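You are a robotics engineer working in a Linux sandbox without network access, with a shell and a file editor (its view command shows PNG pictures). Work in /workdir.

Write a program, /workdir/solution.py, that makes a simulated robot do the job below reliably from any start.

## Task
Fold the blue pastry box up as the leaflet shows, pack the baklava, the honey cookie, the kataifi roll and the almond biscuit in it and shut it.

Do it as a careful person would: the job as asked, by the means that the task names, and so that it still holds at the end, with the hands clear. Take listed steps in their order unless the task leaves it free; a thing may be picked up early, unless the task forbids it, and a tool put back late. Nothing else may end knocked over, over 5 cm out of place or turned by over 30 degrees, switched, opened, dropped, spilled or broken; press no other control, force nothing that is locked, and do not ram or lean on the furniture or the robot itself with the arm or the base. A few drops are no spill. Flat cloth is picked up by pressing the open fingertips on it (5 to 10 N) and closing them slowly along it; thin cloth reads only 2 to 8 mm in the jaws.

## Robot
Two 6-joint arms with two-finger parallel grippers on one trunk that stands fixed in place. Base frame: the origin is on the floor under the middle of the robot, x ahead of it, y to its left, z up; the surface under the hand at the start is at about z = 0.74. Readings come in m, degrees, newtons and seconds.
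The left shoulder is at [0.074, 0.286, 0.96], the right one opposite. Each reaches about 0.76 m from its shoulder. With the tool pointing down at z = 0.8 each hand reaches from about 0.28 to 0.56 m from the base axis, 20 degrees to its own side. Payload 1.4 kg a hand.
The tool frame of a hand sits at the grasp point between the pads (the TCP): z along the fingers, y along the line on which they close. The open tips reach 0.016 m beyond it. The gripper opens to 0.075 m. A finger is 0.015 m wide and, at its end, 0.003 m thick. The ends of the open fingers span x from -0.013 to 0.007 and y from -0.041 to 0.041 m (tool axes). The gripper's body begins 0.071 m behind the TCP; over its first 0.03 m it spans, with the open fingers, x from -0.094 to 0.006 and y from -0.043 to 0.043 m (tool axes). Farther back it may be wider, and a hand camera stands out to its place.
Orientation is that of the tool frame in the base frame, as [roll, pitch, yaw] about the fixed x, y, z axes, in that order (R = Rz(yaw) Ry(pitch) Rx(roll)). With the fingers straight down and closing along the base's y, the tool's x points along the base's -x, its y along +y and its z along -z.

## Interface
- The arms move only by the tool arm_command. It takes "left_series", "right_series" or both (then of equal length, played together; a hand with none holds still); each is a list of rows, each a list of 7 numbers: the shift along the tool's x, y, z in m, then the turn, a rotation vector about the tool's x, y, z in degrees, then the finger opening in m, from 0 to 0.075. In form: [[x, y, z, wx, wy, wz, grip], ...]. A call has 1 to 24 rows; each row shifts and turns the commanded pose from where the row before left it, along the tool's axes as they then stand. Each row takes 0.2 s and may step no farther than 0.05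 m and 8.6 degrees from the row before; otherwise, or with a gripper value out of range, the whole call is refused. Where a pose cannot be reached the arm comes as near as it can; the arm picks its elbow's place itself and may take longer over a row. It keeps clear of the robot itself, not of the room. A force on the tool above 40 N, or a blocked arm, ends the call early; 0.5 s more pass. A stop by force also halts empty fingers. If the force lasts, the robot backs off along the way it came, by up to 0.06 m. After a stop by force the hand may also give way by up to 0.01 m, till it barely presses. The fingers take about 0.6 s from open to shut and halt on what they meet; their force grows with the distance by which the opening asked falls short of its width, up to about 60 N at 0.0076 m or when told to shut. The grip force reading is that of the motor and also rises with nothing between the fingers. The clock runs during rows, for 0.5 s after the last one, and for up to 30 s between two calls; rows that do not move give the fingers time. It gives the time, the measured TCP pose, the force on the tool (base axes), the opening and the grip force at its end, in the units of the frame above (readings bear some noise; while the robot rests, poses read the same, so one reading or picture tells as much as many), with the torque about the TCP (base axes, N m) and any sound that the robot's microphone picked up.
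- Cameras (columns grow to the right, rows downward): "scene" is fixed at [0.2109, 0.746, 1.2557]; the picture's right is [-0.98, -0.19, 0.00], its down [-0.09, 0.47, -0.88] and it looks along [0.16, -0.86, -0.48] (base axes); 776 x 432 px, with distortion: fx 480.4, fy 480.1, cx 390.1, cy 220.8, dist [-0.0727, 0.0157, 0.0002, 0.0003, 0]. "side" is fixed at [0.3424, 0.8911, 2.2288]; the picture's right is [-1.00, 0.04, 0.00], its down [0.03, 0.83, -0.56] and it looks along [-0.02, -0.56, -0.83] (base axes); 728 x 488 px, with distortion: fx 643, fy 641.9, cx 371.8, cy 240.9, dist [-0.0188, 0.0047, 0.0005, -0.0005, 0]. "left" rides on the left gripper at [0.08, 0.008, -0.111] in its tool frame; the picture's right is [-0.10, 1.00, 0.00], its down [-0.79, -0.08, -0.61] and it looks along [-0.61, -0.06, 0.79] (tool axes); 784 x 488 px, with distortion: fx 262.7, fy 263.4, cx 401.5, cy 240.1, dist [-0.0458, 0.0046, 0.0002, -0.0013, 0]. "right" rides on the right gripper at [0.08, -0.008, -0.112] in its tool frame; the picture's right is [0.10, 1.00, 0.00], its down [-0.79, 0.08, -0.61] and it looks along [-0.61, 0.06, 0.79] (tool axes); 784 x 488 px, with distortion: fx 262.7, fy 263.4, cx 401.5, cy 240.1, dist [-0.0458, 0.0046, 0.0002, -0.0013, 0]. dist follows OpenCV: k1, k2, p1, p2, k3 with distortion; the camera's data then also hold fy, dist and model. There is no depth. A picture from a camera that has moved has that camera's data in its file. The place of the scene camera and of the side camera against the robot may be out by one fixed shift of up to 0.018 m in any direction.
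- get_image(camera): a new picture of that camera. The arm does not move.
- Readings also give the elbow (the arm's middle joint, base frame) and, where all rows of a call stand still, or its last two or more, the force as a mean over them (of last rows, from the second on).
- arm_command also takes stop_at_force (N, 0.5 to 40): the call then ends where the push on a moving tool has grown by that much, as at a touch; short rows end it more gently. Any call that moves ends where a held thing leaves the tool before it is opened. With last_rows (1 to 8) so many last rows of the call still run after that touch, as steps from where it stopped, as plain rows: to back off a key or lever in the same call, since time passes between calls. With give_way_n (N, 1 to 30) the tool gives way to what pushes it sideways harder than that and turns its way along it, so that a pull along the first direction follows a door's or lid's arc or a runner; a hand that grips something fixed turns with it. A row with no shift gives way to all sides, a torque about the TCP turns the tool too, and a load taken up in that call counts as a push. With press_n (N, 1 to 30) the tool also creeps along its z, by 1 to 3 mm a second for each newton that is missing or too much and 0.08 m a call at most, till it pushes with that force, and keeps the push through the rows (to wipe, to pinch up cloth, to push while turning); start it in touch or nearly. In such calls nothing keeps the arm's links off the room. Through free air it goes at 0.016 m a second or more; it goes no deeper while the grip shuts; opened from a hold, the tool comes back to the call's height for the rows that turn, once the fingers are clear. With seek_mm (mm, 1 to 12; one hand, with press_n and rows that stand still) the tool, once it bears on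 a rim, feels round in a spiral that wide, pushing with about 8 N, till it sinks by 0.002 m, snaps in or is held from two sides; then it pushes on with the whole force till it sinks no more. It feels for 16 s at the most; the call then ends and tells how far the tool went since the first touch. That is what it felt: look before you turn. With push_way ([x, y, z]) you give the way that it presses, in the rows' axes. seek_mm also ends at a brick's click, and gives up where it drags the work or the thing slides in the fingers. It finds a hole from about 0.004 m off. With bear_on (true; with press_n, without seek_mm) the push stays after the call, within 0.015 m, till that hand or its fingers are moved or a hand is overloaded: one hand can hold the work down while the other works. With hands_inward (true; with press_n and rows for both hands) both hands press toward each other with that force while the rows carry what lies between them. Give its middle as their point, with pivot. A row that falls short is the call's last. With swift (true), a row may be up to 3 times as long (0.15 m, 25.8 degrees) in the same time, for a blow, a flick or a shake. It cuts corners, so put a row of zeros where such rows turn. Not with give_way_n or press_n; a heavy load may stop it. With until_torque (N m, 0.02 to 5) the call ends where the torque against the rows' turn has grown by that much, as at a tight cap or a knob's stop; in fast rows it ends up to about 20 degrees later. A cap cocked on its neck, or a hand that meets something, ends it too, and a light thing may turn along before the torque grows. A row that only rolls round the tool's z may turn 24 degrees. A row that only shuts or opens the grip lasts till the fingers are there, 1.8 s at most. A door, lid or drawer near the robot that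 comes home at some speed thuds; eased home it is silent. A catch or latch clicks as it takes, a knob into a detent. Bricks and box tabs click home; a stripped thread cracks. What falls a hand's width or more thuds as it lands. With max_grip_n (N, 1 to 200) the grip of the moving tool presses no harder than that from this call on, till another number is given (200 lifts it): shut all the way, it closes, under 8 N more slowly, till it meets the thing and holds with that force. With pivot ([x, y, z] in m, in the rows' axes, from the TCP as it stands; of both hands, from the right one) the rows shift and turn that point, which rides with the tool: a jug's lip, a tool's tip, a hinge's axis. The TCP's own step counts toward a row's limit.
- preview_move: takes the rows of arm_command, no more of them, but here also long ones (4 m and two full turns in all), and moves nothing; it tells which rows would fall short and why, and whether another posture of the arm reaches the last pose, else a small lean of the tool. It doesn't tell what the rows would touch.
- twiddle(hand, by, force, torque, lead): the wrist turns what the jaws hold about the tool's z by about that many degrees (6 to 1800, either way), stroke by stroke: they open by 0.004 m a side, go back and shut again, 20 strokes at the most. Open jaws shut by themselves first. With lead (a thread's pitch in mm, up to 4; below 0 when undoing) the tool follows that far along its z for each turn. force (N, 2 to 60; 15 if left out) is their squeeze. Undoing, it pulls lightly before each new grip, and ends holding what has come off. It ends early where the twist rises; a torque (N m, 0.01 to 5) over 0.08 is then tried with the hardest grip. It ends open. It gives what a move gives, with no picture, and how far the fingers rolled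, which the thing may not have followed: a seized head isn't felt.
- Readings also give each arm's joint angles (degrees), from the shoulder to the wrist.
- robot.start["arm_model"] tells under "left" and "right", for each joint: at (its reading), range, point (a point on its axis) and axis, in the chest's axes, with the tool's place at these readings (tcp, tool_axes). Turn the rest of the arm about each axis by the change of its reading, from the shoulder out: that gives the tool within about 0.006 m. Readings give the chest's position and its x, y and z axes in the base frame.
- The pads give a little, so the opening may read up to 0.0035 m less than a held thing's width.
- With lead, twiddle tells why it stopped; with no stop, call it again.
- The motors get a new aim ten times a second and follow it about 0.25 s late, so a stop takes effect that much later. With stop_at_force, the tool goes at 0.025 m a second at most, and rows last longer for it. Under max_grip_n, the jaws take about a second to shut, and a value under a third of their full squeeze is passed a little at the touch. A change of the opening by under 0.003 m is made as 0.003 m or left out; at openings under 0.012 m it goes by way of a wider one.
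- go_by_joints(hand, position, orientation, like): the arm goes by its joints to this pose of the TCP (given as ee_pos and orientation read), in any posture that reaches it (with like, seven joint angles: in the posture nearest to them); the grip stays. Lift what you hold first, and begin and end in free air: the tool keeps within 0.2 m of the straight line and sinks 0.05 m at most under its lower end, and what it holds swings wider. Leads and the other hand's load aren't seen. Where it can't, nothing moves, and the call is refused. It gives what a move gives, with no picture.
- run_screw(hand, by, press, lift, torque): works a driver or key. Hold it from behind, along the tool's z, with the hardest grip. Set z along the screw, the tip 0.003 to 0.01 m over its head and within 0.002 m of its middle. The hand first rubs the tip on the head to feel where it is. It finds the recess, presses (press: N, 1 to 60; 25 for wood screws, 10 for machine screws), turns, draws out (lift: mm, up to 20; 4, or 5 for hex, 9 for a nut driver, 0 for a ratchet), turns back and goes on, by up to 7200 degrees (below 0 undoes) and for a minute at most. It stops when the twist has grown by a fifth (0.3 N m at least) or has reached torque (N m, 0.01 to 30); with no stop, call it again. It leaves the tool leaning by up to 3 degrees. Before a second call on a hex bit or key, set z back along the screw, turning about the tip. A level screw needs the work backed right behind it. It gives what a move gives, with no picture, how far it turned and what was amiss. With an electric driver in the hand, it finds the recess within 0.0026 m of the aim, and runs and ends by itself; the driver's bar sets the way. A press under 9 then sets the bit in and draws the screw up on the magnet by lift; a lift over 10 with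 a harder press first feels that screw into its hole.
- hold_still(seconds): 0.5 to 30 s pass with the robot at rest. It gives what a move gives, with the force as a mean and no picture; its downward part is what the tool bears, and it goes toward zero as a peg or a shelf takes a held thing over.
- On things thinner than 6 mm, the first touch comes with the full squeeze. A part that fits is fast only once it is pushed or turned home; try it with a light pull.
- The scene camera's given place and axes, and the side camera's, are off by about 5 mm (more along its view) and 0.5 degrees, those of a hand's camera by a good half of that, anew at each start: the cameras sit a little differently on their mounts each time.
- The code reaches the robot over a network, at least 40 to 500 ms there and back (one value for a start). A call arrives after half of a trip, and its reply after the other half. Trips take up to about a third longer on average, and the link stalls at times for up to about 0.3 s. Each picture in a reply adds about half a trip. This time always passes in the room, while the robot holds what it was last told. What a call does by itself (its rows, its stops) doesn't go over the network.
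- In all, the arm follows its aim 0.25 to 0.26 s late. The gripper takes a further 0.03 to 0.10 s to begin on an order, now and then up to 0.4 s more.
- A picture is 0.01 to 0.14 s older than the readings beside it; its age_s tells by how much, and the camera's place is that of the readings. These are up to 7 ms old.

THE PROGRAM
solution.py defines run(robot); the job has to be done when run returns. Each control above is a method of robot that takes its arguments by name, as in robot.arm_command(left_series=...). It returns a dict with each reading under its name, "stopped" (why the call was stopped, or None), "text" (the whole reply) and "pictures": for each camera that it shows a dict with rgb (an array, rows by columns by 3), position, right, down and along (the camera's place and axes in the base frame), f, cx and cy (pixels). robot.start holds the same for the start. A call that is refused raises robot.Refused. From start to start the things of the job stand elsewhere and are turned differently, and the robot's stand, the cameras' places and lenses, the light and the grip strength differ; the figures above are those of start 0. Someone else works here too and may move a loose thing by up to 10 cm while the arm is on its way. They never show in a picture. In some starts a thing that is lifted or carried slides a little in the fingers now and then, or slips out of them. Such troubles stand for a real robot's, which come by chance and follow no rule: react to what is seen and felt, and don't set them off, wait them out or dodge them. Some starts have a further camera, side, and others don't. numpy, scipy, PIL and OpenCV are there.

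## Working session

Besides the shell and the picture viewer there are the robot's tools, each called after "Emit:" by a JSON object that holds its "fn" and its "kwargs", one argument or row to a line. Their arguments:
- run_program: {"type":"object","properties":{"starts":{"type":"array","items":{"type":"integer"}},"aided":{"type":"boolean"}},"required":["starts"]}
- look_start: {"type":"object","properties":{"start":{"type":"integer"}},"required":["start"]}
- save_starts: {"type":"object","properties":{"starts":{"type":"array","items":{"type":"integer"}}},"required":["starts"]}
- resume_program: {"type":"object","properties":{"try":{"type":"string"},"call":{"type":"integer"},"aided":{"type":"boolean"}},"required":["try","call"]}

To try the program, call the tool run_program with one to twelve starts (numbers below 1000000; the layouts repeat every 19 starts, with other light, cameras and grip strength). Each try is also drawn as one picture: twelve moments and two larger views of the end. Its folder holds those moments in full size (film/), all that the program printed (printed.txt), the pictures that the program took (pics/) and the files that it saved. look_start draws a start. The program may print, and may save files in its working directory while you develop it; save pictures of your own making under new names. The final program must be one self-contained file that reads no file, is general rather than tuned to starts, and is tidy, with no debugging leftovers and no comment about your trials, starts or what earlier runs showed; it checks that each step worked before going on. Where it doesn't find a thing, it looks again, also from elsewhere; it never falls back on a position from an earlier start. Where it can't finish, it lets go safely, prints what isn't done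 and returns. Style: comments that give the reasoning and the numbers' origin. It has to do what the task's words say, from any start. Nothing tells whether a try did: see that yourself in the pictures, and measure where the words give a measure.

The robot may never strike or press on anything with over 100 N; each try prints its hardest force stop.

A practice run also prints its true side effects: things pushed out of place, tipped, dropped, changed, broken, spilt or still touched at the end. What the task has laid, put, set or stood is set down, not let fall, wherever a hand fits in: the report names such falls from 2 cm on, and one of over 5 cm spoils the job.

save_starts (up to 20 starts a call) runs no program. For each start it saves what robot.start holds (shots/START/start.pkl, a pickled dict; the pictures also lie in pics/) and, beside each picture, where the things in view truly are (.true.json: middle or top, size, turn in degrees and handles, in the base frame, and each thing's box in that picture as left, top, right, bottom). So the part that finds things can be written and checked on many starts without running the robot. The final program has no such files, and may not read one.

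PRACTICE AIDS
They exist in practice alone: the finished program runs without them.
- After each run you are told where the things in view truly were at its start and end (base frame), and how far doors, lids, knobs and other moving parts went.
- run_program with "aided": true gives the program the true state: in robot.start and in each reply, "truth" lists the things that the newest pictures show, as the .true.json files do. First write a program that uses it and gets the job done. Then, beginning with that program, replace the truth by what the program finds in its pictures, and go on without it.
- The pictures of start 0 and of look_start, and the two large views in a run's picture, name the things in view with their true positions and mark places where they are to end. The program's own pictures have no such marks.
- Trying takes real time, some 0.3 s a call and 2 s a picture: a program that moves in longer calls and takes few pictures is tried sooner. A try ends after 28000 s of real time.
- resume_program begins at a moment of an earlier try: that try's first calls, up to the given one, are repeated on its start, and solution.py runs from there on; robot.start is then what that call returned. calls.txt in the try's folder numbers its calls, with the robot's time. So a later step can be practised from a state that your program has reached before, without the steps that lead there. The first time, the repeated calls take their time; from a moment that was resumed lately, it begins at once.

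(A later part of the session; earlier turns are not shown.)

```bash
cd /workdir/src && cat p3_*.py p4_*.py
```

```text
# ------------------------------------------------- calibration and the table

CELL = 0.005                            # of the table's map
GRID = np.stack(np.meshgrid(np.arange(0, 0.9, CELL), np.arange(-0.7, 0.7, CELL), indexing='ij'), -1)


def on_table(view, image, height):
    """An image's values at the map's cells, and which cells the view covers."""
    points = np.dstack([GRID, np.full(GRID.shape[:2], height)])
    pixels = view.project(points)
    covered = (abs(pixels / image.shape[1::-1] - 0.5) < 0.49).all(2) & ((points - view.place) @ view.axes[:, 2] > 0.03)
    return sample(image, pixels), covered


def paint(polygons, origin, shape):
    """A map of this shape with the polygons filled in."""
    mask = np.zeros(shape, np.uint8)
    for corners in polygons:
        cells = (corners[:, :2] - origin)[:, ::-1] / CELL
        cv2.fillConvexPoly(mask, np.round(cells * 8).astype(np.int32), 1, shift=3)
    return mask


def find_carton(views, known, turn):
    """Slides the known carton's outline over the blue seen on the table, turned by up to so much."""
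    votes, height = np.zeros(GRID.shape[:2], np.float32), known.place[2]
    for view in views:
        colours, covered = on_table(view, view.colours(), height)
        votes += covered * (is_card(colours) * 1.0 - is_background(colours))
    best, half = (0, None), 54
    for yaw in known.yaw + np.arange(-turn, turn, 5):
        shape = paint(Carton((0, 0, 0), yaw, known.angles).corners(), -half * CELL, (2 * half + 1,) * 2)
        scores = cv2.matchTemplate(np.pad(np.clip(votes / 2, -1, 1), half), shape.astype(np.float32), cv2.TM_CCORR)
        cell = np.unravel_index(scores.argmax(), scores.shape)
        if scores.max() / shape.sum() > max(best[0], 0.35):
            best = scores.max() / shape.sum(), Carton([*GRID[cell], height], wrap(yaw))
    return best[1]


class Calibration:
    """Finds both arms' errors from pictures of the flat blank.

    Each picture gives its camera's pose against the blank. The errors, the
    table's height and the blank's places are then solved for together."""

    def __init__(self, arms):
        self.arms, self.height = arms, 0.74
        self.cartons, self.sights = [], []

    def add(self, carton, views, doubt):
        """Takes in views of the blank at one place; doubt is how far off (m and degrees)
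        the cameras may be so far. Tells whether most of each camera's views agreed."""
        self.cartons.append(carton)
        for share in (1, 0.4):          # what failed is tried again with the better calibration
            for view in views:
                if not any(view is sight[0] for sight in self.sights):
                    self.sight(carton, view, share * doubt[0], share * doubt[1])
            misses = self.solve()
            self.sights = [sight for sight, miss in zip(self.sights, misses) if miss < 100]
        agreed = [view.arm.side for view, seen, *_ in self.sights if seen is carton]
        return min(agreed.count(1), agreed.count(-1)) >= 0.3 * len(views)

    def sight(self, carton, view, shift, turn):
        view.locate()
        fit = Fit(carton, [view], 0.4 * shift, 0.4 * turn, dict.fromkeys(NAMES, 0.2), (shift, turn))
        for unknown, size in 2 * list(enumerate([shift, shift, np.radians(turn)])):
            fit.scan(unknown, np.linspace(-2, 2, 13) * size)
        fit.moved[:] = 0
        if fit.refine().misfit() < 0.04 and fit.matches > 70:
            # The model of the arm leaves about 0.4 mm and 0.12 degrees unexplained.
            noise = np.linalg.inv(fit.information[-6:, -6:] + np.eye(6)) + np.diag(np.repeat([4e-4, 2e-3], 3) ** 2)
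            self.sights.append((view, carton, fit.carton.axes.T @ (view.place - fit.carton.place),
                                fit.carton.axes.T @ view.axes, np.linalg.inv(np.linalg.cholesky(noise))))

    def solve(self):
        """Returns each sight's squared miss, in units of its noise."""
        count = len(ARM_SPREAD)
        prior = np.r_[ARM_SPREAD, ARM_SPREAD, 0.01, np.ones(3 * len(self.cartons))] ** -2.0
        for patience in (1e4, 300, 40, 15, 15):
            now = np.r_[self.arms[1].errors, self.arms[-1].errors, self.height - 0.74, np.zeros(3 * len(self.cartons))]
            matrix, vector, misses = np.diag(prior), -prior * now, []
            for view, carton, place, axes, whiten in self.sights:
                view.locate()
                miss = whiten @ np.r_[carton.place + carton.axes @ place - view.place,
                                      log(carton.axes @ axes @ view.axes.T)]
                slopes = np.zeros((6, len(prior)))
                first, own = count * (view.arm.side < 0), 2 * count + 1 + 3 * self.cartons.index(carton)
                slopes[:, first:first + count] = view.arm.camera_slopes(view.q, view.heading)
                slopes[:3, [own, own + 1, 2 * count]] = -np.eye(3)
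                slopes[:, own + 2] = -np.r_[np.cross(Z, carton.axes @ place), Z]
                misses.append(miss @ miss)
                slopes, weight = whiten @ slopes, 1 / (1 + misses[-1] / patience)
                matrix, vector = matrix + weight * slopes.T @ slopes, vector + weight * slopes.T @ miss
            step = np.linalg.solve(matrix, vector)
            self.arms[1].errors += step[:count]
            self.arms[-1].errors += step[count:2 * count]
            self.height += step[2 * count]
            for carton, (x, y, yaw) in zip(self.cartons, step[2 * count + 1:].reshape(-1, 3)):
                carton.place = np.r_[carton.place[:2] + [x, y], self.height]
                carton.yaw += np.degrees(yaw)
        for arm in self.arms.values():
            arm.way = Way(arm, *arm.true_pose(arm.aim, arm.heading), arm.way.gap, spot=(0, 0, 0))
        return misses


class Table:
    """How far each cell of the table is from the things that have to stay put."""

    def __init__(self, views, carton):
        bare = seen = 0
        for view in views:
            view.locate()
            colours, covered = on_table(view, view.colours(), carton.place[2])
            bare = bare + (covered & is_wood(colours))
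            seen = seen + (covered & (is_card(colours) | is_background(colours)))
        # A tall thing hides other cells in each view; only its foot is never wood.
        free = (bare > 0.3 * seen) | (cv2.dilate(paint(carton.corners(), GRID[0, 0], seen.shape), np.ones((5, 5))) > 0)
        things = ndimage.binary_closing(ndimage.binary_opening(~free, np.ones((3, 3))), np.ones((9, 9)))
        # The blank may overhang the table's near edge, but not reach the robot's trunk.
        edge = np.argmax(free[:, abs(GRID[0, :, 1]) < 0.5].mean(1) > 0.7)
        things[:edge + 6] = False
        things[GRID[..., 0] < 0.08] = True
        self.room = CELL * (ndimage.distance_transform_edt(~things) - ndimage.distance_transform_edt(things))

    def clearance(self, points, poses):
        """The least room around these points of the carton, in each of these poses.
        Raised points have more, as the leaflet leans back by 15 degrees."""
        least = np.zeros(poses.shape[:-1])
        for yaw in np.unique(poses[..., 2]):
            turned = poses[..., 2] == yaw
            places = poses[turned][:, None, :2] + (points @ rot(Z, yaw - 90).T)[:, :2]
            cells = np.clip(np.round((places - GRID[0, 0]) / CELL).astype(int), 0, np.array(self.room.shape) - 1)
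            least[turned] = (self.room[cells[..., 0], cells[..., 1]] + 0.25 * points[:, 2]).min(1)
        return least

    def route(self, carton, goal):
        """Poses from the carton's to the goal that keep 2 cm clear where they can."""
        goal = pose_cell(goal)
        cost = 1 + (np.maximum(0.02 - self.clearance(carton.edges(), POSES), 0) / 0.005) ** 2
        cost += (np.maximum(abs(POSES[..., 0] - 0.39) - 0.04, 0) / 0.05) ** 2       # the hands' best reach
        total = np.full(cost.shape, np.inf)
        for _ in range(150):
            total[goal] = 0
            total = cost + ndimage.minimum_filter(total, 3, mode=('nearest', 'nearest', 'wrap'))
        total[goal] = 0
        cells = [pose_cell(carton.pose())]
        moves = np.array(list(np.ndindex(3, 3, 3))) - 1
        while cells[-1] != goal:
            near = cells[-1] + moves
            near = np.c_[np.clip(near[:, :2], 0, np.array(cost.shape[:2]) - 1), near[:, 2] % cost.shape[2]]
            left = abs(wrap(POSES[tuple(near.T)] - POSES[goal]) / POSE_STEP).sum(1)
            cells.append(tuple(near[np.argmin(total[tuple(near.T)] + 0.01 * left)]))
        return [POSES[cell] for cell in cells[1:] or cells]


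POSE_STEP = np.array([0.01, 0.01, 5])
POSES = np.stack(np.meshgrid(np.arange(0.2, 0.6, 0.01), np.arange(-0.2, 0.205, 0.01), np.arange(-180, 180, 5),
                             indexing='ij'), -1)     # the carton's x, y and yaw


def pose_cell(pose):
    distance = abs(wrap(POSES - pose) / POSE_STEP).sum(3)
    return np.unravel_index(distance.argmin(), distance.shape)


# --------------------------------------------- looking at and sliding the carton

class Hand:
    """Makes one hand's waypoints from places on the carton, mirrored for the left."""

    def __init__(self, arm, carton):
        self.arm, self.side, self.carton = arm, arm.side, carton

    def way(self, point, turn, gap=0, finger=0, force=(0, 0, 0), **more):
        axes = self.carton.axes * [self.side, 1, 1]
        return Way(self.arm, self.carton.place + axes @ point, axes @ turn * [1, self.side, 1],
                   gap, finger * self.side, axes @ force, **more)

    def here(self, shift=(0, 0, 0), force=(0, 0, 0), **changes):
        axes, way = self.carton.axes * [self.side, 1, 1], self.arm.way
        return way.but(point=way.point + axes @ shift, force=axes @ force, **changes)

    def over_table(self, x, out, height, attitude, middle=0):
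        """A waypoint in the base frame, so far out to the hand's own side."""
        mirror = np.diag([1, self.side, 1])
        return Way(self.arm, (x, middle - self.side * out, self.carton.place[2] + height),
                   mirror @ tool(*attitude) @ mirror, 0.075)

    def press(self, point, turn, force, gap=0, top=0.03):
        """Down onto a point, slowly for the last 8 mm, then bearing on it."""
        way = self.way(point, turn, gap)
        return [way.but(point=way.point + top * Z), way.but(point=way.point + 0.008 * Z),
                way.but(rows=2), way.but(force=-force * Z)]


def close_on(way):
    """Brings the open fingers to a pinch and shuts them gently."""
    return [way.but(gap=0.04, rows=2), way.but(gap=0.012, rows=3), way.but(rows=2)]


# Poses for calibration as (x, out, height, attitude): first from high up, to see
# the whole table, then low down in the attitudes that the folds need.
HIGH_POSES = [(0.33, 0.14, 0.23, (0, 0, 0)), (0.36, 0.14, 0.19, (60, 12, 0)), (0.42, 0.2, 0.2, (25, 25, -20)),
              (0.42, 0.34, 0.19, (0, 12, 0)), (0.34, 0.22, 0.21, (-35, 0, 10))]
LOW_POSES = [(0.33, 0.135, 0.11, (45, 10, 0)), (0.38, 0.13, 0.07, (0, 5, 5)), (0.39, 0.14, 0.07, (0, 25, 25)),
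             (0.42, 0.15, 0.09, (0, 40, 0)), (0.4, 0.18, 0.09, (20, 10, -10)), (0.38, 0.11, 0.08, (90, 35, 0)),
             (0.41, 0.12, 0.11, (110, 30, -35)), (0.36, 0.12, 0.12, (80, 35, 15))]

TABLE_FRICTION = 0.6                    # of the card on the wood
GOOD_FIT = 0.04                         # a true fit leaves 1 or 2 % of the outline unexplained


class Bench:
    """Knows where the carton is and how it is folded, and slides it about."""

    def __init__(self, robot):
        self.robot, self.rig = robot, Rig(robot)
        self.wait, self.shapes = self.rig.wait, []
        self.calibration = Calibration(self.rig.arms)
        self.carton, self.table, self.overview = Carton((0.39, 0, self.calibration.height), 0), None, []
        self.hands = {side: Hand(arm, self.carton) for side, arm in self.rig.arms.items()}
        self.angles, self.tipped = self.carton.angles, False
        self.rigid = set()              # the creases that locked ends hold square

    def move(self, *ways, **options):
        self.shapes.append(self.carton.edges())
        self.rig.move(*ways, **options)

    def views(self, poses=(), middle=0):
        """Both cameras' pictures from each of these poses, or from where they are."""
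        views = []
            if pose:
                self.move(*[hand.over_table(*pose, middle) for hand in self.hands.values()])
            views += [View(self.robot, arm) for arm in self.rig.arms.values()]
        return views

    def calibrate(self, poses, middle, doubt):
        """Calibrates on the flat blank; tries again if it is not found or was moved meanwhile."""
        for attempt in range(3):
            views = self.views([(x + 0.02 * attempt, *rest) for x, *rest in poses], middle)
            blank = find_carton(views, Carton((0, 0, self.calibration.height), 0), 180)
            if blank and self.calibration.add(blank, views, doubt):
                self.carton.place, self.carton.yaw = blank.place.copy(), blank.yaw
                return views
        raise Trouble('the flat blank was not found')

    def survey(self):
        self.overview = self.calibrate(HIGH_POSES, 0, (0.02, 4))
        self.table = Table(self.overview, self.carton)

    def fit(self, views, loose, reach):
        """Fits the carton to the pictures, about so far from its last place; the loose
        creases may have any angle. Keeps a good fit, and returns the misfit."""
        for view in views:
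            view.locate()
        self.angles.update(dict.fromkeys(self.rigid, 90))
        spreads = {**dict.fromkeys(NAMES, 3), **dict.fromkeys([*self.rigid, 'floor'], 0.3), **dict.fromkeys(loose, 30)}
        fit = Fit(self.carton, views, reach, 400 * reach, spreads)
        for _ in range(1 if reach < 0.005 else 3):
            for unknown in range(3):
                fit.scan(unknown, np.linspace(-2, 2, 17) * fit.spread[unknown])
            for name in loose:
                fit.scan(NAMES.index(name) + 3, np.radians([0, *np.arange(-48, 103, 6) - fit.carton.angles[name]]))
        fit.narrow(0.004, 1.5, 6)
        misfit = max(fit.refine().misfit(), 2 * GOOD_FIT * (fit.matches < 40))
        if misfit < GOOD_FIT:
            self.carton.place, self.carton.yaw = fit.carton.place, wrap(fit.carton.yaw)
            self.angles.update(fit.carton.angles)
        return misfit

    def glance(self, *loose):
        """Corrects the model from where the hands are, if they see enough of the carton,
        and breaks the step off if what they see is plainly different."""
        if self.rig.script is None:
            views = self.views()
            misfit = self.fit(views, loose, 0.004)
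            if misfit > GOOD_FIT and min(misfit, self.fit(views, loose, 0.01)) > 4 * GOOD_FIT:
                raise Trouble('the carton has shifted')

    def inspect(self, *loose):
        """Looks at the carton from beside and above it, where the hands are clear of it in any
        state. If it does not fit, it is sought in any shape, and then anew from high up."""
        x, middle = max(self.carton.place[0] - 0.04, 0.3), np.clip(self.carton.place[1], -0.1, 0.1)
        tilts = [0] + [self.angles['back']] * int(20 < self.angles['back'] < 60)    # the lid's weight may tip it
        every = [name for name in NAMES[1:] if name in loose or name not in self.rigid]
        for poses in ([(x + 0.05, 0.21, 0.18, (60, 10, 0)), (x, 0.19, 0.18, (0, 5, 0))], HIGH_POSES[:3]):
            views = self.views(poses, middle)
            found = len(poses) > 2 and find_carton(views, self.carton, 80)
            if found:
                self.carton.place, self.carton.yaw = found.place, found.yaw
            for (reach, free), tilt in itertools.product(((0.008, loose), (0.025, loose), (0.008, every), (0.04, every)), tilts):
                self.angles['floor'], self.tipped = tilt, tilt > 0
                misfit = self.fit(views, ['floor'] * int(self.tipped) + list(free), reach)
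                self.angles['floor'] = 0        # each step begins by pressing it flat
                if misfit < GOOD_FIT:
                    return
        raise Trouble('the carton is not where or as it should be')

    def rehearse(self, action, x, yaw):
        """Plans an action for the carton in this pose, without moving. Returns the guard's
        balls and the places that fingertips and panels take, all as (u, v, z)."""
        states = [vars(thing) for thing in (self.carton, *self.rig.arms.values())] + [self.angles]
        saved, self.shapes = [dict(state) for state in states], []
        self.carton.place, self.carton.yaw, self.rig.script = np.array([x, 0, self.carton.place[2]]), yaw, []
        action()
        tips, balls = ((np.array(part) - self.carton.place) @ self.carton.axes for part in zip(*self.rig.script))
        for state, before in zip(states, saved):
            state.update(before)
        self.rig.script = None
        return balls, np.unique(np.round(np.vstack([*self.shapes, tips[tips[:, 2] < 0.04]]) / CELL), axis=0) * CELL

    def place(self, action, yaws, farthest, slope):
        """Slides the carton to where the hands can do this action. Their joints allow it
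        between two yaws and up to an x that shrinks by slope for each degree. They must
        clear the trunk, and the carton is to clear the other things as far as it can."""
        allowed = POSES[:, 13:-13, (POSES[0, 0, :, 2] >= yaws[0]) & (POSES[0, 0, :, 2] <= yaws[1])].reshape(-1, 3)
        for attempt in range(10):
            poses = np.vstack([allowed, self.carton.pose()])
            x, y, yaw = poses.T
            balls, points = self.rehearse(action, np.clip(x[-1], 0.3, farthest), np.clip(yaw[-1], *yaws))
            cramped = np.zeros(len(poses))
            for near, turn in np.unique(poses[:, ::2], axis=0):
                room = trunk_room(balls @ rot(Z, turn - 90).T + [near, 0, self.carton.place[2]]).min()
                cramped[(x == near) & (yaw == turn)] = max(0.003 - room, 0)
            stretched = np.maximum(x - farthest + slope * yaw, 0) + 0.002 * abs(yaw - np.clip(yaw, *yaws))
            score = (np.minimum(self.table.clearance(points, poses), 0.018) - 3 * cramped - 0.8 * stretched
                     - 0.05 * abs(x - 0.39) - 0.0001 * abs(yaw) - 0.04 * abs(y))
            goal = poses[np.argmax(score - 0.0002 * abs(wrap(poses - poses[-1]) / POSE_STEP).sum(1))]
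            if score[-1] > score.max() - 0.005 - 0.002 * attempt or (abs(wrap(goal - poses[-1]) / POSE_STEP) < 0.35).all():
                return
            if not self.slide(self.table.route(self.carton, goal)):
                return
            self.inspect()

    def slide(self, route):
        """Takes the carton along the route as far as the hands get in one stroke, and tells if they got anywhere."""
        cartons = [self.carton] + [Carton((x, y, self.carton.place[2]), yaw) for x, y, yaw in route[:13]]
        reached = self.angles['front'] > 65 and self.draw(cartons) or not self.rigid and self.drag(cartons)
        self.carton.place, self.carton.yaw = cartons[reached].place, cartons[reached].yaw
        return reached > 0

    def draw(self, cartons):
        """One hand pinches the standing front wall, above the pastries' level, and draws the
        carton by it. Returns the index of the pose that it got to."""
        wall, tracks = Panel('front', self.angles['front']), []
        for side, pitch in itertools.product((1, -1), (30, 15)):
            turn = face(90, self.angles['front'] - 90, pitch)
            tracks.append(in_reach([Hand(self.rig.arms[side], carton).way(wall.at(0.045, 0.041), turn, 0.0006, spot=PAD, rows=2)
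                                    for carton in cartons])[0])
        track = max(tracks, key=len)
        if len(track) < 2:
            return 0

        def above(way, height):
            return way.but(point=way.point - height * way.turn[:, 2], gap=0.022, rows=1)

        self.move(above(track[0], 0.1), above(track[0], 0.03), track[0].but(gap=0.022), *close_on(track[0])[1:])
        self.move(*track[1:], track[-1].but(rows=1))
        self.move(track[-1].but(gap=0.022, rows=3), above(track[-1], 0.1))
        return len(track) - 1

    def tracks(self, hand, cartons):
        """For each spot on the flat panels, a fingertip's waypoints on these cartons, and their
        merit. Pushed ahead of its wrist, a fingertip jams or loses hold; so the hand leans
        outward as far as it takes for the push to aim 16 mm below the table."""
        spots = [(0.18, 0), (0.18, 0.03), (0.18, -0.03), (0.14, 0.03)]
        if self.angles['back'] < 5:
            spots = [(side * u, v) for side in (1, -1)
                     for u, v in ((0.17, 0), (0.115, -0.072), (0.11, 0.075), (0.09, 0.165), (0.04, 0.215), (0.04, -0.07))]
        for u, v in spots:
            points = np.array([carton.place + carton.axes @ (hand.side * u, v, 0.002) for carton in cartons])
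            shifts = np.diff(points, axis=0, prepend=points[:1])
            forces = 8 * (TABLE_FRICTION * shifts / np.maximum(np.linalg.norm(shifts, axis=1), 0.008)[:, None] - Z)
            for roll in (0, 12, 24):
                turn = hand.over_table(0, 0, 0, (90, 12, roll)).turn
                track, sink = in_reach([Way(hand.arm, point, turn, 0, force=force, rows=2) for point, force in zip(points, forces)])
                yield track, 400 * min(sink, 0.016) - 0.01 * roll

    def drag(self, cartons, hold=None):
        """Both hands press a fingertip on the flat panels and drag them, unless one is to hold
        something else. Returns the index of the pose that they got to."""
        best, choices = (0, []), [[([hold] * len(cartons), 0)] if hold and hold.arm is hand.arm else self.tracks(hand, cartons)
                                  for hand in self.hands.values()]
        for (right, one), (left, other) in itertools.product(*choices):
            apart = np.array([b.point[1] - a.point[1] for a, b in zip(right, left)])
            count = int(np.cumprod(apart > 0.18).sum())
            if count > 1 and count + apart[:count].min() + one + other > best[0]:
                best = count + apart[:count].min() + one + other, [right[:count], left[:count]]
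        if not best[1]:
            return 0

        def above(way, height):
            return way.but(point=way.point + height * Z, force=(0, 0, 0))

        firsts, ends = ([track[i] for track in best[1]] for i in (0, -1))
        self.move(*[above(first, height) for first in firsts for height in (0.1, 0.03, 0.008)])
        self.move(*[above(first, 0) for first in firsts], *best[1][0], *best[1][1])
        for _ in range(2):              # the soft wrists trail by what friction takes beyond that
            short = [(end.point - end.arm.way.point - end.arm.miss()) * [1, 1, 0] for end in ends]
            if 0.003 < np.linalg.norm(short, axis=1).max() < 0.025:
                self.move(*[end.arm.way.but(point=end.arm.way.point + more) for end, more in zip(ends, short)])
        self.move(*[way for end in ends for way in (end, above(end, 0), above(end, 0.008), above(end, 0.1))])
        return len(best[1][0]) - 1
```

```bash
cd /workdir/src && cat p5_*.py
```

```text
# ------------------------------------------------------------------- folds
#
# A crease springs back to a little over half of the angle it was bent to, so
# each one is bent well beyond where it is to stay. Flaps are pushed with the
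# small force that their crease takes (about 0.45 N m per m of crease): the
# wrists give 6 mm for every newton that is not allowed for.

def pinch(hand, panel, along, out, slant, gap=0.0006, finger=0, rows=1):
    """The fingers on both faces of a panel, coming over its free edge at a slant."""
    c, s = cos_sin(slant)
    y, z = panel.inward, -c * panel.out - s * panel.along
    return hand.way(panel.at(along, out, finger * HALF_CARD), np.array([np.cross(y, z), y, z]).T,
                    gap, finger, spot=PAD, rows=rows)


def end_flap(outer, curl):
    """The inner wall, with the outer one at this angle and both top creases bent by curl in all."""
    return Panel('right inner', outer, curl / 2, curl / 2)


# A step's reach is as for place(); loose are the creases that it may move, and done tells
# whether it took. If the action cannot be rehearsed, another one stands in for it.
Step = namedtuple('Step', 'name action reach loose done rehearsal', defaults=[None])


class Folder(Bench):
    """The folds, in the leaflet's order. Each begins and ends with both hands free."""

    def __init__(self, robot):
        super().__init__(robot)
        self.right, self.left = self.hands[1], self.hands[-1]
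        self.tabs = {1: 0, -1: 0}       # how many have clicked in at each end

    def let_go(self):
        """Eases off, opens a little and rises straight out of the carton."""
        for gap, height in ((0, 0), (0.02, 0), (0.02, 0.13)):
            self.move(*[hand.here(max(self.carton.place[2] + height - hand.arm.way.point[2], 0) * Z,
                                  gap=max(hand.arm.way.gap, gap), rows=2) for hand in self.hands.values()],
                      max_grip_n=200)
        self.rig.regain()

    def hold_floor(self, hand, u, force):
        return [hand.way((0.1, 0, 0.1), lean(90, 35))] + hand.press((u, 0, 0.002), lean(90, 35), force, top=0.07)

    def lift_edge(self, hand, flap, along, length, pitch, rises):
        """Sets the outer fingertip on the table beside a flat flap and pushes it into the
        cut edge; the edge then follows the fingertip up by friction."""
        def tip(angle, out, push, down=0, height=0, attitude=(pitch, 5), rows=1):
            return hand.way(flap(angle).at(along, out) + (height - HALF_CARD) * Z, lean(0, *attitude), 0.04, -1,
                            -push * flap(angle).out - down * Z, rows=rows)

        self.move(tip(0, length + 0.003, 0, height=0.09), tip(0, length + 0.003, 0, height=0.03))
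        self.glance()
        beside, edge = length + 0.003, length - 0.002
        self.move(tip(0, beside, 0, height=0.007), tip(0, beside, 0, rows=2), tip(0, beside, 0, 4))
        return [tip(0, edge, 6, 3, rows=4), tip(0, edge, 5, 1.5), tip(0, edge, 5)] + [
            tip(angle, edge, push, attitude=attitude) for angle, push, attitude in rises]

    def raise_back(self):
        """The back wall has no free edge but its ears', so it is turned up by its right
        ear, in strokes of the 52 degrees that the wrist allows."""
        right = self.right

        def ear(angle, back=0):
            return Panel('right back ear', back, angle)

        def under(angle, out, roll=30, push=0):
            return right.way(ear(angle).at(0.078, out), lean(0, 5, roll), 0.04, -1, -push * ear(angle).out)

        def grip(back, start, angle=60, out=0.026):
            return pinch(right, ear(angle, back), 0.0815, out, start + 6, finger=-1)

        self.move(*self.hold_floor(self.left, 0.02, 14))
        if self.angles['back'] < 12:
            rises = [(angle, 5 if angle < 38 else 1, (5, 5)) for angle in (6, 16, 26, 34, 38)]
            self.move(*self.lift_edge(right, ear, 0.078, 0.049, 5, rises), under(36, 0.057, 8), under(20, 0.062, 20),
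                      under(3, 0.059), under(2, 0.051), under(3, 0.044),
                      *[under(angle, 0.04, push=1) for angle in steps(-2, 58, 11)])
        else:
            self.move(*[grip(self.angles['back'], self.angles['back'], 25, out).but(gap=0.04) for out in (0.09, 0.026)])
        for _ in range(3):
            start = max(self.angles['back'], 0)
            peak = min(start + 52, 88)
            self.move(*close_on(grip(start, start)))
            self.move(*[grip(back, start) for back in steps(start, peak, 8)])
            self.wait(4)
            self.move(*[grip(back, start) for back in steps(peak, peak / 2, 8)],
                      grip(peak / 2, start, 45).but(gap=0.04, rows=3))
            self.angles.update({'back': peak / 2, 'right back ear': 30})
            self.glance('back')
            if peak == 88 or self.angles['back'] < 12:
                break
        self.move(grip(self.angles['back'], start, 45, 0.075).but(gap=0.03))

    def raise_front(self):
        """Pushing the back wall down tips the floor's front up, and a finger goes under the
        front wall. It then bends it right over, to 153 degrees. The two fingertips work
        as near each other as the hands allow, or the carton would turn between them."""
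        right, left, back = self.right, self.left, self.angles['back']

        def on_back(angle, off=0.001):
            return left.way(Panel('back', angle).at(0.04, 0.04, off), lean(90, 38, -8))

        def before(v, z=0.009, push=0, rows=1):     # pushed along the table, the tip would jam
            return right.way((0.045, v, z), face(90, -45, 35), 0.075, 1, (0, push, push), rows=rows)

        def behind(angle, share=1):
            out = np.interp(angle, [0, 45, 100], [0.025, 0.032, 0.036])
            moment = 0.02 + 0.075 * np.radians(max(angle, 24 + 0.47 * angle))
            force = share * moment / max(out, np.interp(angle, [35, 50], [0.048, 0.03]))
            return right.way(Panel('front', angle).at(0.045, out, -0.001),
                             face(90, np.interp(angle, [50, 100, 170], [-45, -25, -18]), np.interp(angle, [50, 100], [35, 40])),
                             np.interp(angle, [30, 100], [0.075, 0.028]), 1, force * Panel('front', max(angle, 45)).inward)

        floor = left.way((0.03, 0.018, 0.002), lean(90, 39, 18), rows=4)
        approach = [right.way((0.15, -0.02, 0.11), lean(45, 25, 10), 0.05),
                    right.way((0.1, -0.1, 0.08), lean(90, 25, -20), 0.075, 1), before(-0.11, 0.03), before(-0.11)]
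        if self.angles['front'] < 20:
            self.move(left.way((0.1, 0, 0.1), lean(90, 35)), on_back(back, 0.025), on_back(back, 0.006), *approach)
            self.move(*[on_back(angle) for angle in steps(back, back - 16, 4)])
            self.angles['floor'] = 15
            self.move(before(-0.078, rows=4))
            self.angles['floor'] = 0
            self.move(*[on_back(angle) for angle in steps(back - 16, back + 4, 7)], on_back(back, 0.012),
                      floor.but(point=floor.point + 0.03 * Z, rows=1), floor)
        else:
            self.move(*[floor.but(point=floor.point + height * Z, rows=1) for height in (0.1, 0.04)], floor)
            self.move(*approach)
        self.move(floor.but(force=-15 * Z), before(-0.078, 0.006, 0.8, 5))
        self.angles['front'] = max(self.angles['front'], 26)
        self.glance()
        self.move(*[behind(angle) for angle in steps(12, 120, 9)])
        self.angles['front'] = 117
        self.glance('front')
        self.move(*[behind(angle) for angle in steps(120, 156, 8)])
        self.wait(6)                    # a crease that is held takes more of a set
        self.move(*[behind(angle, max(angle - 100, 0) / 56) for angle in steps(156, 65, 14)])
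        self.move(right.here((0, -0.01, 0.03)), right.way((0.11, -0.09, 0.08), lean(90, 28), 0.02, -1))
        self.angles['front'] = 88

    def fold_ears(self, side):
        """A fingertip sweeps each ear of this end in, to 173 degrees; it stays at about 95."""
        hand = self.hands[side]
        front, back = end_panel('front ear', side), end_panel('back ear', side)

        def at_front(angle, share=1, rise=0):
            ear, knots = Panel('right front ear', min(self.angles['front'], 90), angle), [-55, 0, 30, 60, 90, 120, 150, 175]
            point = ear.at(-0.0627, 0.037, -np.interp(angle, [0, 90, 180], [0.005, 0.004, 0.005]))
            attitude = [np.interp(angle, knots, values) for values in (
                (45, 15, 0, -10, 0, 15, 25, 30), (28, 31, 33, 28, 15, 2, -5, -10), (5, 25, 28, 30, 30, 30, 30, 30))]
            point = np.maximum(point, (-1, -1, 0.006)) + [np.interp(angle, [-55, 0], [0.018, 0]), 0, rise]
            return hand.way(point, lean(*attitude), force=share * (0.2 + max(angle, 0) / 100) * ear.inward)

        def at_back(angle, share=1, out=0.037, rise=0, rows=1):
            ear = Panel('right back ear', self.angles['back'], angle)
            point = ear.at(np.interp(angle, [0, 60], [0.0805, 0.0655]), out,
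                           -np.interp(angle, [0, 60, 100], [0.009, 0.004, 0.002])) + rise * Z
            return hand.way(np.maximum(point, (-1, -1, 0.003)), lean(0, 20, np.interp(angle, [60, 120], [30, 15])), 0.04, -1,
                            share * (0.2 + angle / 100) * ear.inward, rows=rows)

        def sweep(touch, start, rise):
            self.move(*[touch(angle) for angle in steps(start, 173, 12)])
            self.wait(4)
            self.move(*[touch(angle, max(angle - 100, 0) / 75) for angle in steps(173, 72, 15)], touch(72, 0, rise=rise))

        self.move(*self.hold_floor(self.hands[-side], 0.04, 12))
        if self.angles['front'] < 78:
            self.stand_front(hand)
        if self.angles[front] < 60:
            self.move(at_front(-55, 0, 0.06), at_front(-55, 0, 0.008), at_front(-55, 0))
            self.glance()
            sweep(at_front, -55, 0.065)
            self.angles[front] = 95
        if self.angles[back] < 60:
            start = self.angles[back] - 5
            self.move(at_back(start, 0, 0.062, 0.05))
            self.glance('back')
            self.move(at_back(start, 0, 0.062, 0.008), at_back(start, 0, 0.06, rows=2), at_back(start, 0, 0.04, rows=3))
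            sweep(at_back, start, 0.05)
            self.angles[back] = 95
        self.stand_back(hand)
        self.stand_front(hand)

    def stand_front(self, hand):
        """Folding the ears leans the front wall out; a push stands it up again."""
        def behind(angle, rise=0, push=0, rows=1):
            return hand.way(Panel('front', angle).at(0.06, 0.04, -0.004) + rise * Z, lean(90, 30, -20),
                            force=push * V, rows=rows)

        start = np.clip(self.angles['front'] - 20, 15, 55)
        self.move(behind(start, 0.06), *[behind(angle) for angle in (start, *steps(start, 88, 9))], behind(97, push=0.5, rows=2))
        self.wait(1)
        self.move(behind(70, rows=2), behind(70, 0.05))
        self.angles['front'] = 84

    def stand_back(self, hand, keep=False):
        """Turns the back wall upright by its folded ear. Unless it is kept there, it springs
        back to about 41 degrees; below 35, the lid's weight would tip the carton over."""
        start = self.angles['back']
        peak = min(start + 54, 91)

        def grip(back, rise=0):
            way = pinch(hand, Panel('right back ear', back, 90), 0.0815, 0.022, start)
            return way.but(point=way.point + rise * Z)

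        self.move(grip(start, 0.04).but(gap=0.04), *close_on(grip(start)))
        self.move(*[grip(back) for back in steps(start, peak, 7)])
        self.angles['back'] = peak - 3
        if not keep:
            self.wait(3)
            self.angles['back'] = rest = 0.46 * peak
            self.move(*[grip(back) for back in steps(peak, rest, 8)], grip(rest).but(gap=0.03, rows=3),
                      grip(rest, 0.04).but(gap=0.03))

    def clamp_back(self):
        """The right hand turns the back wall upright, and the left keeps it so by
        pinching the left ear while it holds the floor."""
        right, left = self.right, self.left
        self.move(left.way((0.12, -0.03, 0.11), lean(45, 30), 0.04), left.way((0.0983, 0, 0.09), lean(0, 38), 0.045),
                  *left.press((0.0983, 0.011, 0.002), lean(0, 40), 10, 0.045, 0.075),
                  right.way((0.11, 0.04, 0.11), lean(0, 5), 0.04))
        self.glance('back')
        if self.angles['back'] < 35:
            self.stand_back(right)
        self.stand_back(right, keep=True)
        self.move(left.here(force=-3 * Z, gap=0.012, rows=4), left.here(force=-3 * Z, gap=0.0006, rows=2),
                  left.here(force=-9 * Z, gap=0.0006, rows=2))
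        self.move(right.here(gap=0.03, rows=2), right.here((0, -0.03, 0.05), gap=0.03))

    def clamp_end(self):
        """The right hand pinches the locked right end and holds it down."""
        right = self.right
        self.move(*right.press((0.0981, -0.006, 0.002), lean(0, 33), 2, 0.03, 0.09))
        self.move(right.here(force=-2 * Z, gap=0.014, rows=2), right.here(force=-2 * Z, gap=0.002, rows=3),
                  right.here(force=-9 * Z, gap=0.002, rows=2))

    def curl_end(self, hand):
        """The holding hand leans out by 5 degrees, which lifts the far end flap 26 mm. A finger
        goes under it and pushes it up, so that it stays high enough for both to get behind it."""
        level = self.rig.arms[-hand.side].way
        tilted = level.but(turn=rot(self.carton.axes @ V, -5 * hand.side) @ level.turn, rows=3)

        def under(u, z, push=0, rows=1):
            return hand.way((u, -0.012, z), lean(0, 18, 30), 0.06, -1, -push * U, rows=rows)

        def behind(outer, curl, out=0.036, off=0.003, push=1):
            flap = end_flap(outer, curl)
            return hand.way(flap.at(-0.012, out, -off), lean(0, np.interp(outer + curl, [0, 80], [20, 30]), 30), 0.04, -1,
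                            push * flap.inward)

        self.move(under(0.19, 0.08), under(0.214, 0.05))
        self.glance()
        self.move(tilted, under(0.214, 0.015), under(0.212, 0.006, rows=2))
        self.move(under(0.192, 0.007, 0.5, 4))
        self.move(level.but(rows=4), behind(5, 28, off=0.012).but(rows=3), behind(14, 30, off=0.006), behind(24, 32), behind(35, 34))
        self.move(*[behind(outer, 36) for outer in steps(35, 90, 11)], behind(90, 48, 0.033), behind(90, 62, 0.03))
        self.wait(1)
        self.move(behind(80, 40, push=0), behind(60, 30, push=0), behind(40, 22, push=0))

    def roll_end(self, hand):
        """One finger keeps the outer wall upright while the other rolls the inner wall
        over the ears; both then squeeze it home, where its two tabs click in."""
        def rolling(outer, curl, out, roll, push, gap=None, off=0.003, rows=1):
            flap, wall = end_flap(outer, curl), Panel('right outer', outer)
            point, turn = flap.at(-0.006, out, -off), face(0, roll, 33)
            gap = gap or (0.0012 + (point - wall.origin) @ wall.inward) / (turn[:, 1] @ wall.inward)
            return hand.way(point, turn, gap, 1, push * np.minimum(flap.inward, (0, 0, 1)), rows=rows)

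        def astride(gap, z=0.011, push=0, rows=1):
            return hand.way((0.0981, -0.006, z), lean(0, 33), gap, force=-push * Z, rows=rows)

        self.move(rolling(46, 18, 0.034, 38, 0, 0.01, 0.017))
        self.move(rolling(52, 20, 0.032, 38, 0, 0.02), rolling(70, 28, 0.031, 38, 0.5, 0.04, rows=2),
                  rolling(88, 38, 0.03, 38, 0.5, 0.055, rows=2), rolling(90, 60, 0.03, 36, 1, 0.058, rows=2),
                  rolling(90, 80, 0.031, 34, 1.5, 0.052, rows=2))
        self.move(rolling(90, 98, 0.034, 27, 2), rolling(90, 115, 0.037, 15, 2), rolling(90, 135, 0.04, 3, 2),
                  rolling(90, 152, 0.042, 0, 0.5, off=0.002, rows=2), rolling(90, 162, 0.042, 0, 0, off=0.002))
        self.move(astride(0.008), astride(0), astride(0, rows=2))
        self.move(astride(0, rows=2), astride(0, 0.008, 6, 3), astride(0, 0.002, 10, 4), max_grip_n=6)
        self.move(hand.here(rows=2), hand.here(gap=0.02, rows=3), max_grip_n=200)

    def close_end(self, side):
        hand, names = self.hands[side], [end_panel(name, side) for name in ('outer', 'top', 'inner')]
        (self.clamp_back if side > 0 else self.clamp_end)()
        for _ in range(3):
            if self.angles[names[0]] < 25:
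                self.curl_end(hand)
                self.angles.update(zip(names, (48, 10, 10)))
            self.move(hand.way((0.178, -0.006, 0.088), face(0, 30, 33), 0.04, -1),
                      hand.way((0.165, -0.006, 0.105), face(0, 30, 33), 0.02, 1),
                      hand.way((0.185, -0.006, 0.1), face(0, 35, 33), 0.01, 1))
            self.glance(*names)
            if self.angles[names[0]] > 25:
                clicks = self.rig.clicks
                self.roll_end(hand)
                self.tabs[side] += self.rig.clicks - clicks
                self.angles.update(dict.fromkeys(names, 90))
                if self.tabs[side] > 1:
                    self.rigid |= {'front', 'back', end_panel('front ear', side), end_panel('back ear', side), *names}
                return

    def hold_front(self, hand):
        """Astride the front wall, clear of the lid's wings."""
        return [hand.way((0.12, -0.055, 0.11), lean(90, 40), 0.03),
                *hand.press((0.047, -0.0535, 0.002), lean(90, 35), 12, 0.03, 0.075)]

    def fold_wing(self, side):
        """Turns the wing by a pinch as far as the wrist goes, then squeezes it flat to the lid."""
        hand = self.hands[side]

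        def grip(angle, gap=0.0006, along=0.1654, out=0.027, rows=1):
            return pinch(hand, Panel('right wing', back, lid, angle), along, out, 42, gap, rows=rows)

        def squeeze(u, front, behind, push=0, rows=1):
            return hand.way(Panel('lid', back, lid).at(0.0925 + u, 0.055, front), face(90, 90 - back - lid, 50),
                            front + behind, 1, -push * U, spot=(-0.002, 0, 0.015), rows=rows)

        self.move(*self.hold_front(self.hands[-side]), hand.way((0.16, 0, 0.12), lean(30, 35), 0.04))
        self.glance('lid')
        back, lid, start = self.angles['back'], self.angles['lid'], self.angles[end_panel('wing', side)]
        if start < 45:
            self.move(grip(start, 0.04, 0.1834, 0.075), *close_on(grip(start)))
            self.move(*[grip(angle) for angle in steps(start, 106, 8)])
            self.wait(1)
            self.move(*[grip(angle) for angle in steps(106, 65, 8)], grip(65, 0.03, rows=3), grip(65, 0.03, 0.1734, 0.065))
        self.move(squeeze(0.06, 0.035, 0.015), squeeze(0.035, 0.025, 0.018), squeeze(0.012, 0.025, 0.016),
                  squeeze(0, 0.025, 0.012, 1), squeeze(-0.013, 0.025, 0.007, 1), squeeze(-0.022, 0.022, 0.003, 0.5),
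                  squeeze(-0.027, 0.012, 0.002, rows=2), squeeze(-0.028, 0.004, 0.001, rows=2))
        self.wait(2)
        self.move(squeeze(-0.024, 0.022, 0.006, rows=2), squeeze(-0.01, 0.028, 0.012), squeeze(0.03, 0.028, 0.016))
        self.angles[end_panel('wing', side)] = 98

    def fold_tuck(self):
        """Bends the tuck flap to 115 degrees. Half of that turn comes from leaning the lid
        back, which also leaves the box open for packing."""
        def grip(lid, tuck, gap=0.0006, out=0.024, rows=1):
            return pinch(self.right, Panel('tuck', self.angles['back'], lid, tuck), 0.03, out, 22, gap, rows=rows)

        self.move(*self.hold_front(self.left), self.right.way((0.14, 0.02, 0.21), lean(90, 35, -5), 0.05))
        self.glance('lid')
        start = np.array([self.angles['lid'], max(self.angles['tuck'], 10)])
        self.move(grip(*start, 0.05, 0.07), *close_on(grip(*start)))
        self.move(*[grip(*start + t * ((-65, 115) - start)) for t in steps(0, 1, 0.1)])
        self.angles.update(lid=-65, tuck=115)
        self.wait(2)
        self.move(*[grip(-65 + 28 * t, 115 - 50 * t) for t in steps(0, 1, 0.2)], grip(-37, 65, 0.04, rows=3),
                  grip(-37, 65, 0.04, 0.07))
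        self.move(self.right.way((0.17, 0.03, 0.22), lean(60, 25), 0.04))
        self.angles.update(lid=-29, tuck=61)

    def folds(self):
        """The folds as steps. Their reach is where the joints allow them."""
        def bent(least, *names):
            return lambda: min(self.angles[name] for name in names) > least

        square, roomy = ((-5, 5), 0.41, 0), ((-10, 10), 0.43, 0)
        folds = [Step('raise the back wall', self.raise_back, ((-5, 20), 0.41, 0.004),
                      ['back', 'right back ear'], bent(30, 'back')),
                 Step('raise the front wall', self.raise_front, ((0, 40), 0.44, 0.002),
                      ['back', 'front', 'right front ear', 'left front ear'], bent(75, 'front'))]
        for side in (1, -1):
            ears = [end_panel('front ear', side), end_panel('back ear', side)]
            folds.append(Step('fold in the ' + end_panel('ears', side), partial(self.fold_ears, side), square,
                              ['back', 'front'] + ears, lambda ears=ears: bent(62, 'front', *ears)() and not self.tipped))
        for side in (1, -1):
            end = [end_panel(name, side) for name in ('outer', 'top', 'inner')]
            folds.append(Step('lock the ' + end_panel('end', side), partial(self.close_end, side), square,
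                              ['back', 'lid'] + end, lambda side=side, end=end: self.tabs[side] > 1 and bent(60, *end)()))
        for side in (-1, 1):
            wing = end_panel('wing', side)
            folds.append(Step('fold the ' + wing, partial(self.fold_wing, side), roomy, ['lid', wing], bent(85, wing)))
        return folds + [Step('fold the tuck flap', self.fold_tuck, roomy, ['lid', 'tuck'], bent(50, 'tuck'))]

    def attempt(self, step):
        """Does a step, looks at what came of it, and repeats it up to four times."""
        for _ in range(5):
            try:
                self.place(step.rehearsal or step.action, *step.reach)
                step.action()
            except Trouble as trouble:
                print('Trouble:', trouble)
            self.let_go()
            self.inspect(*step.loose)
            if step.done():
                return
        raise Trouble('it did not take in five tries')
```

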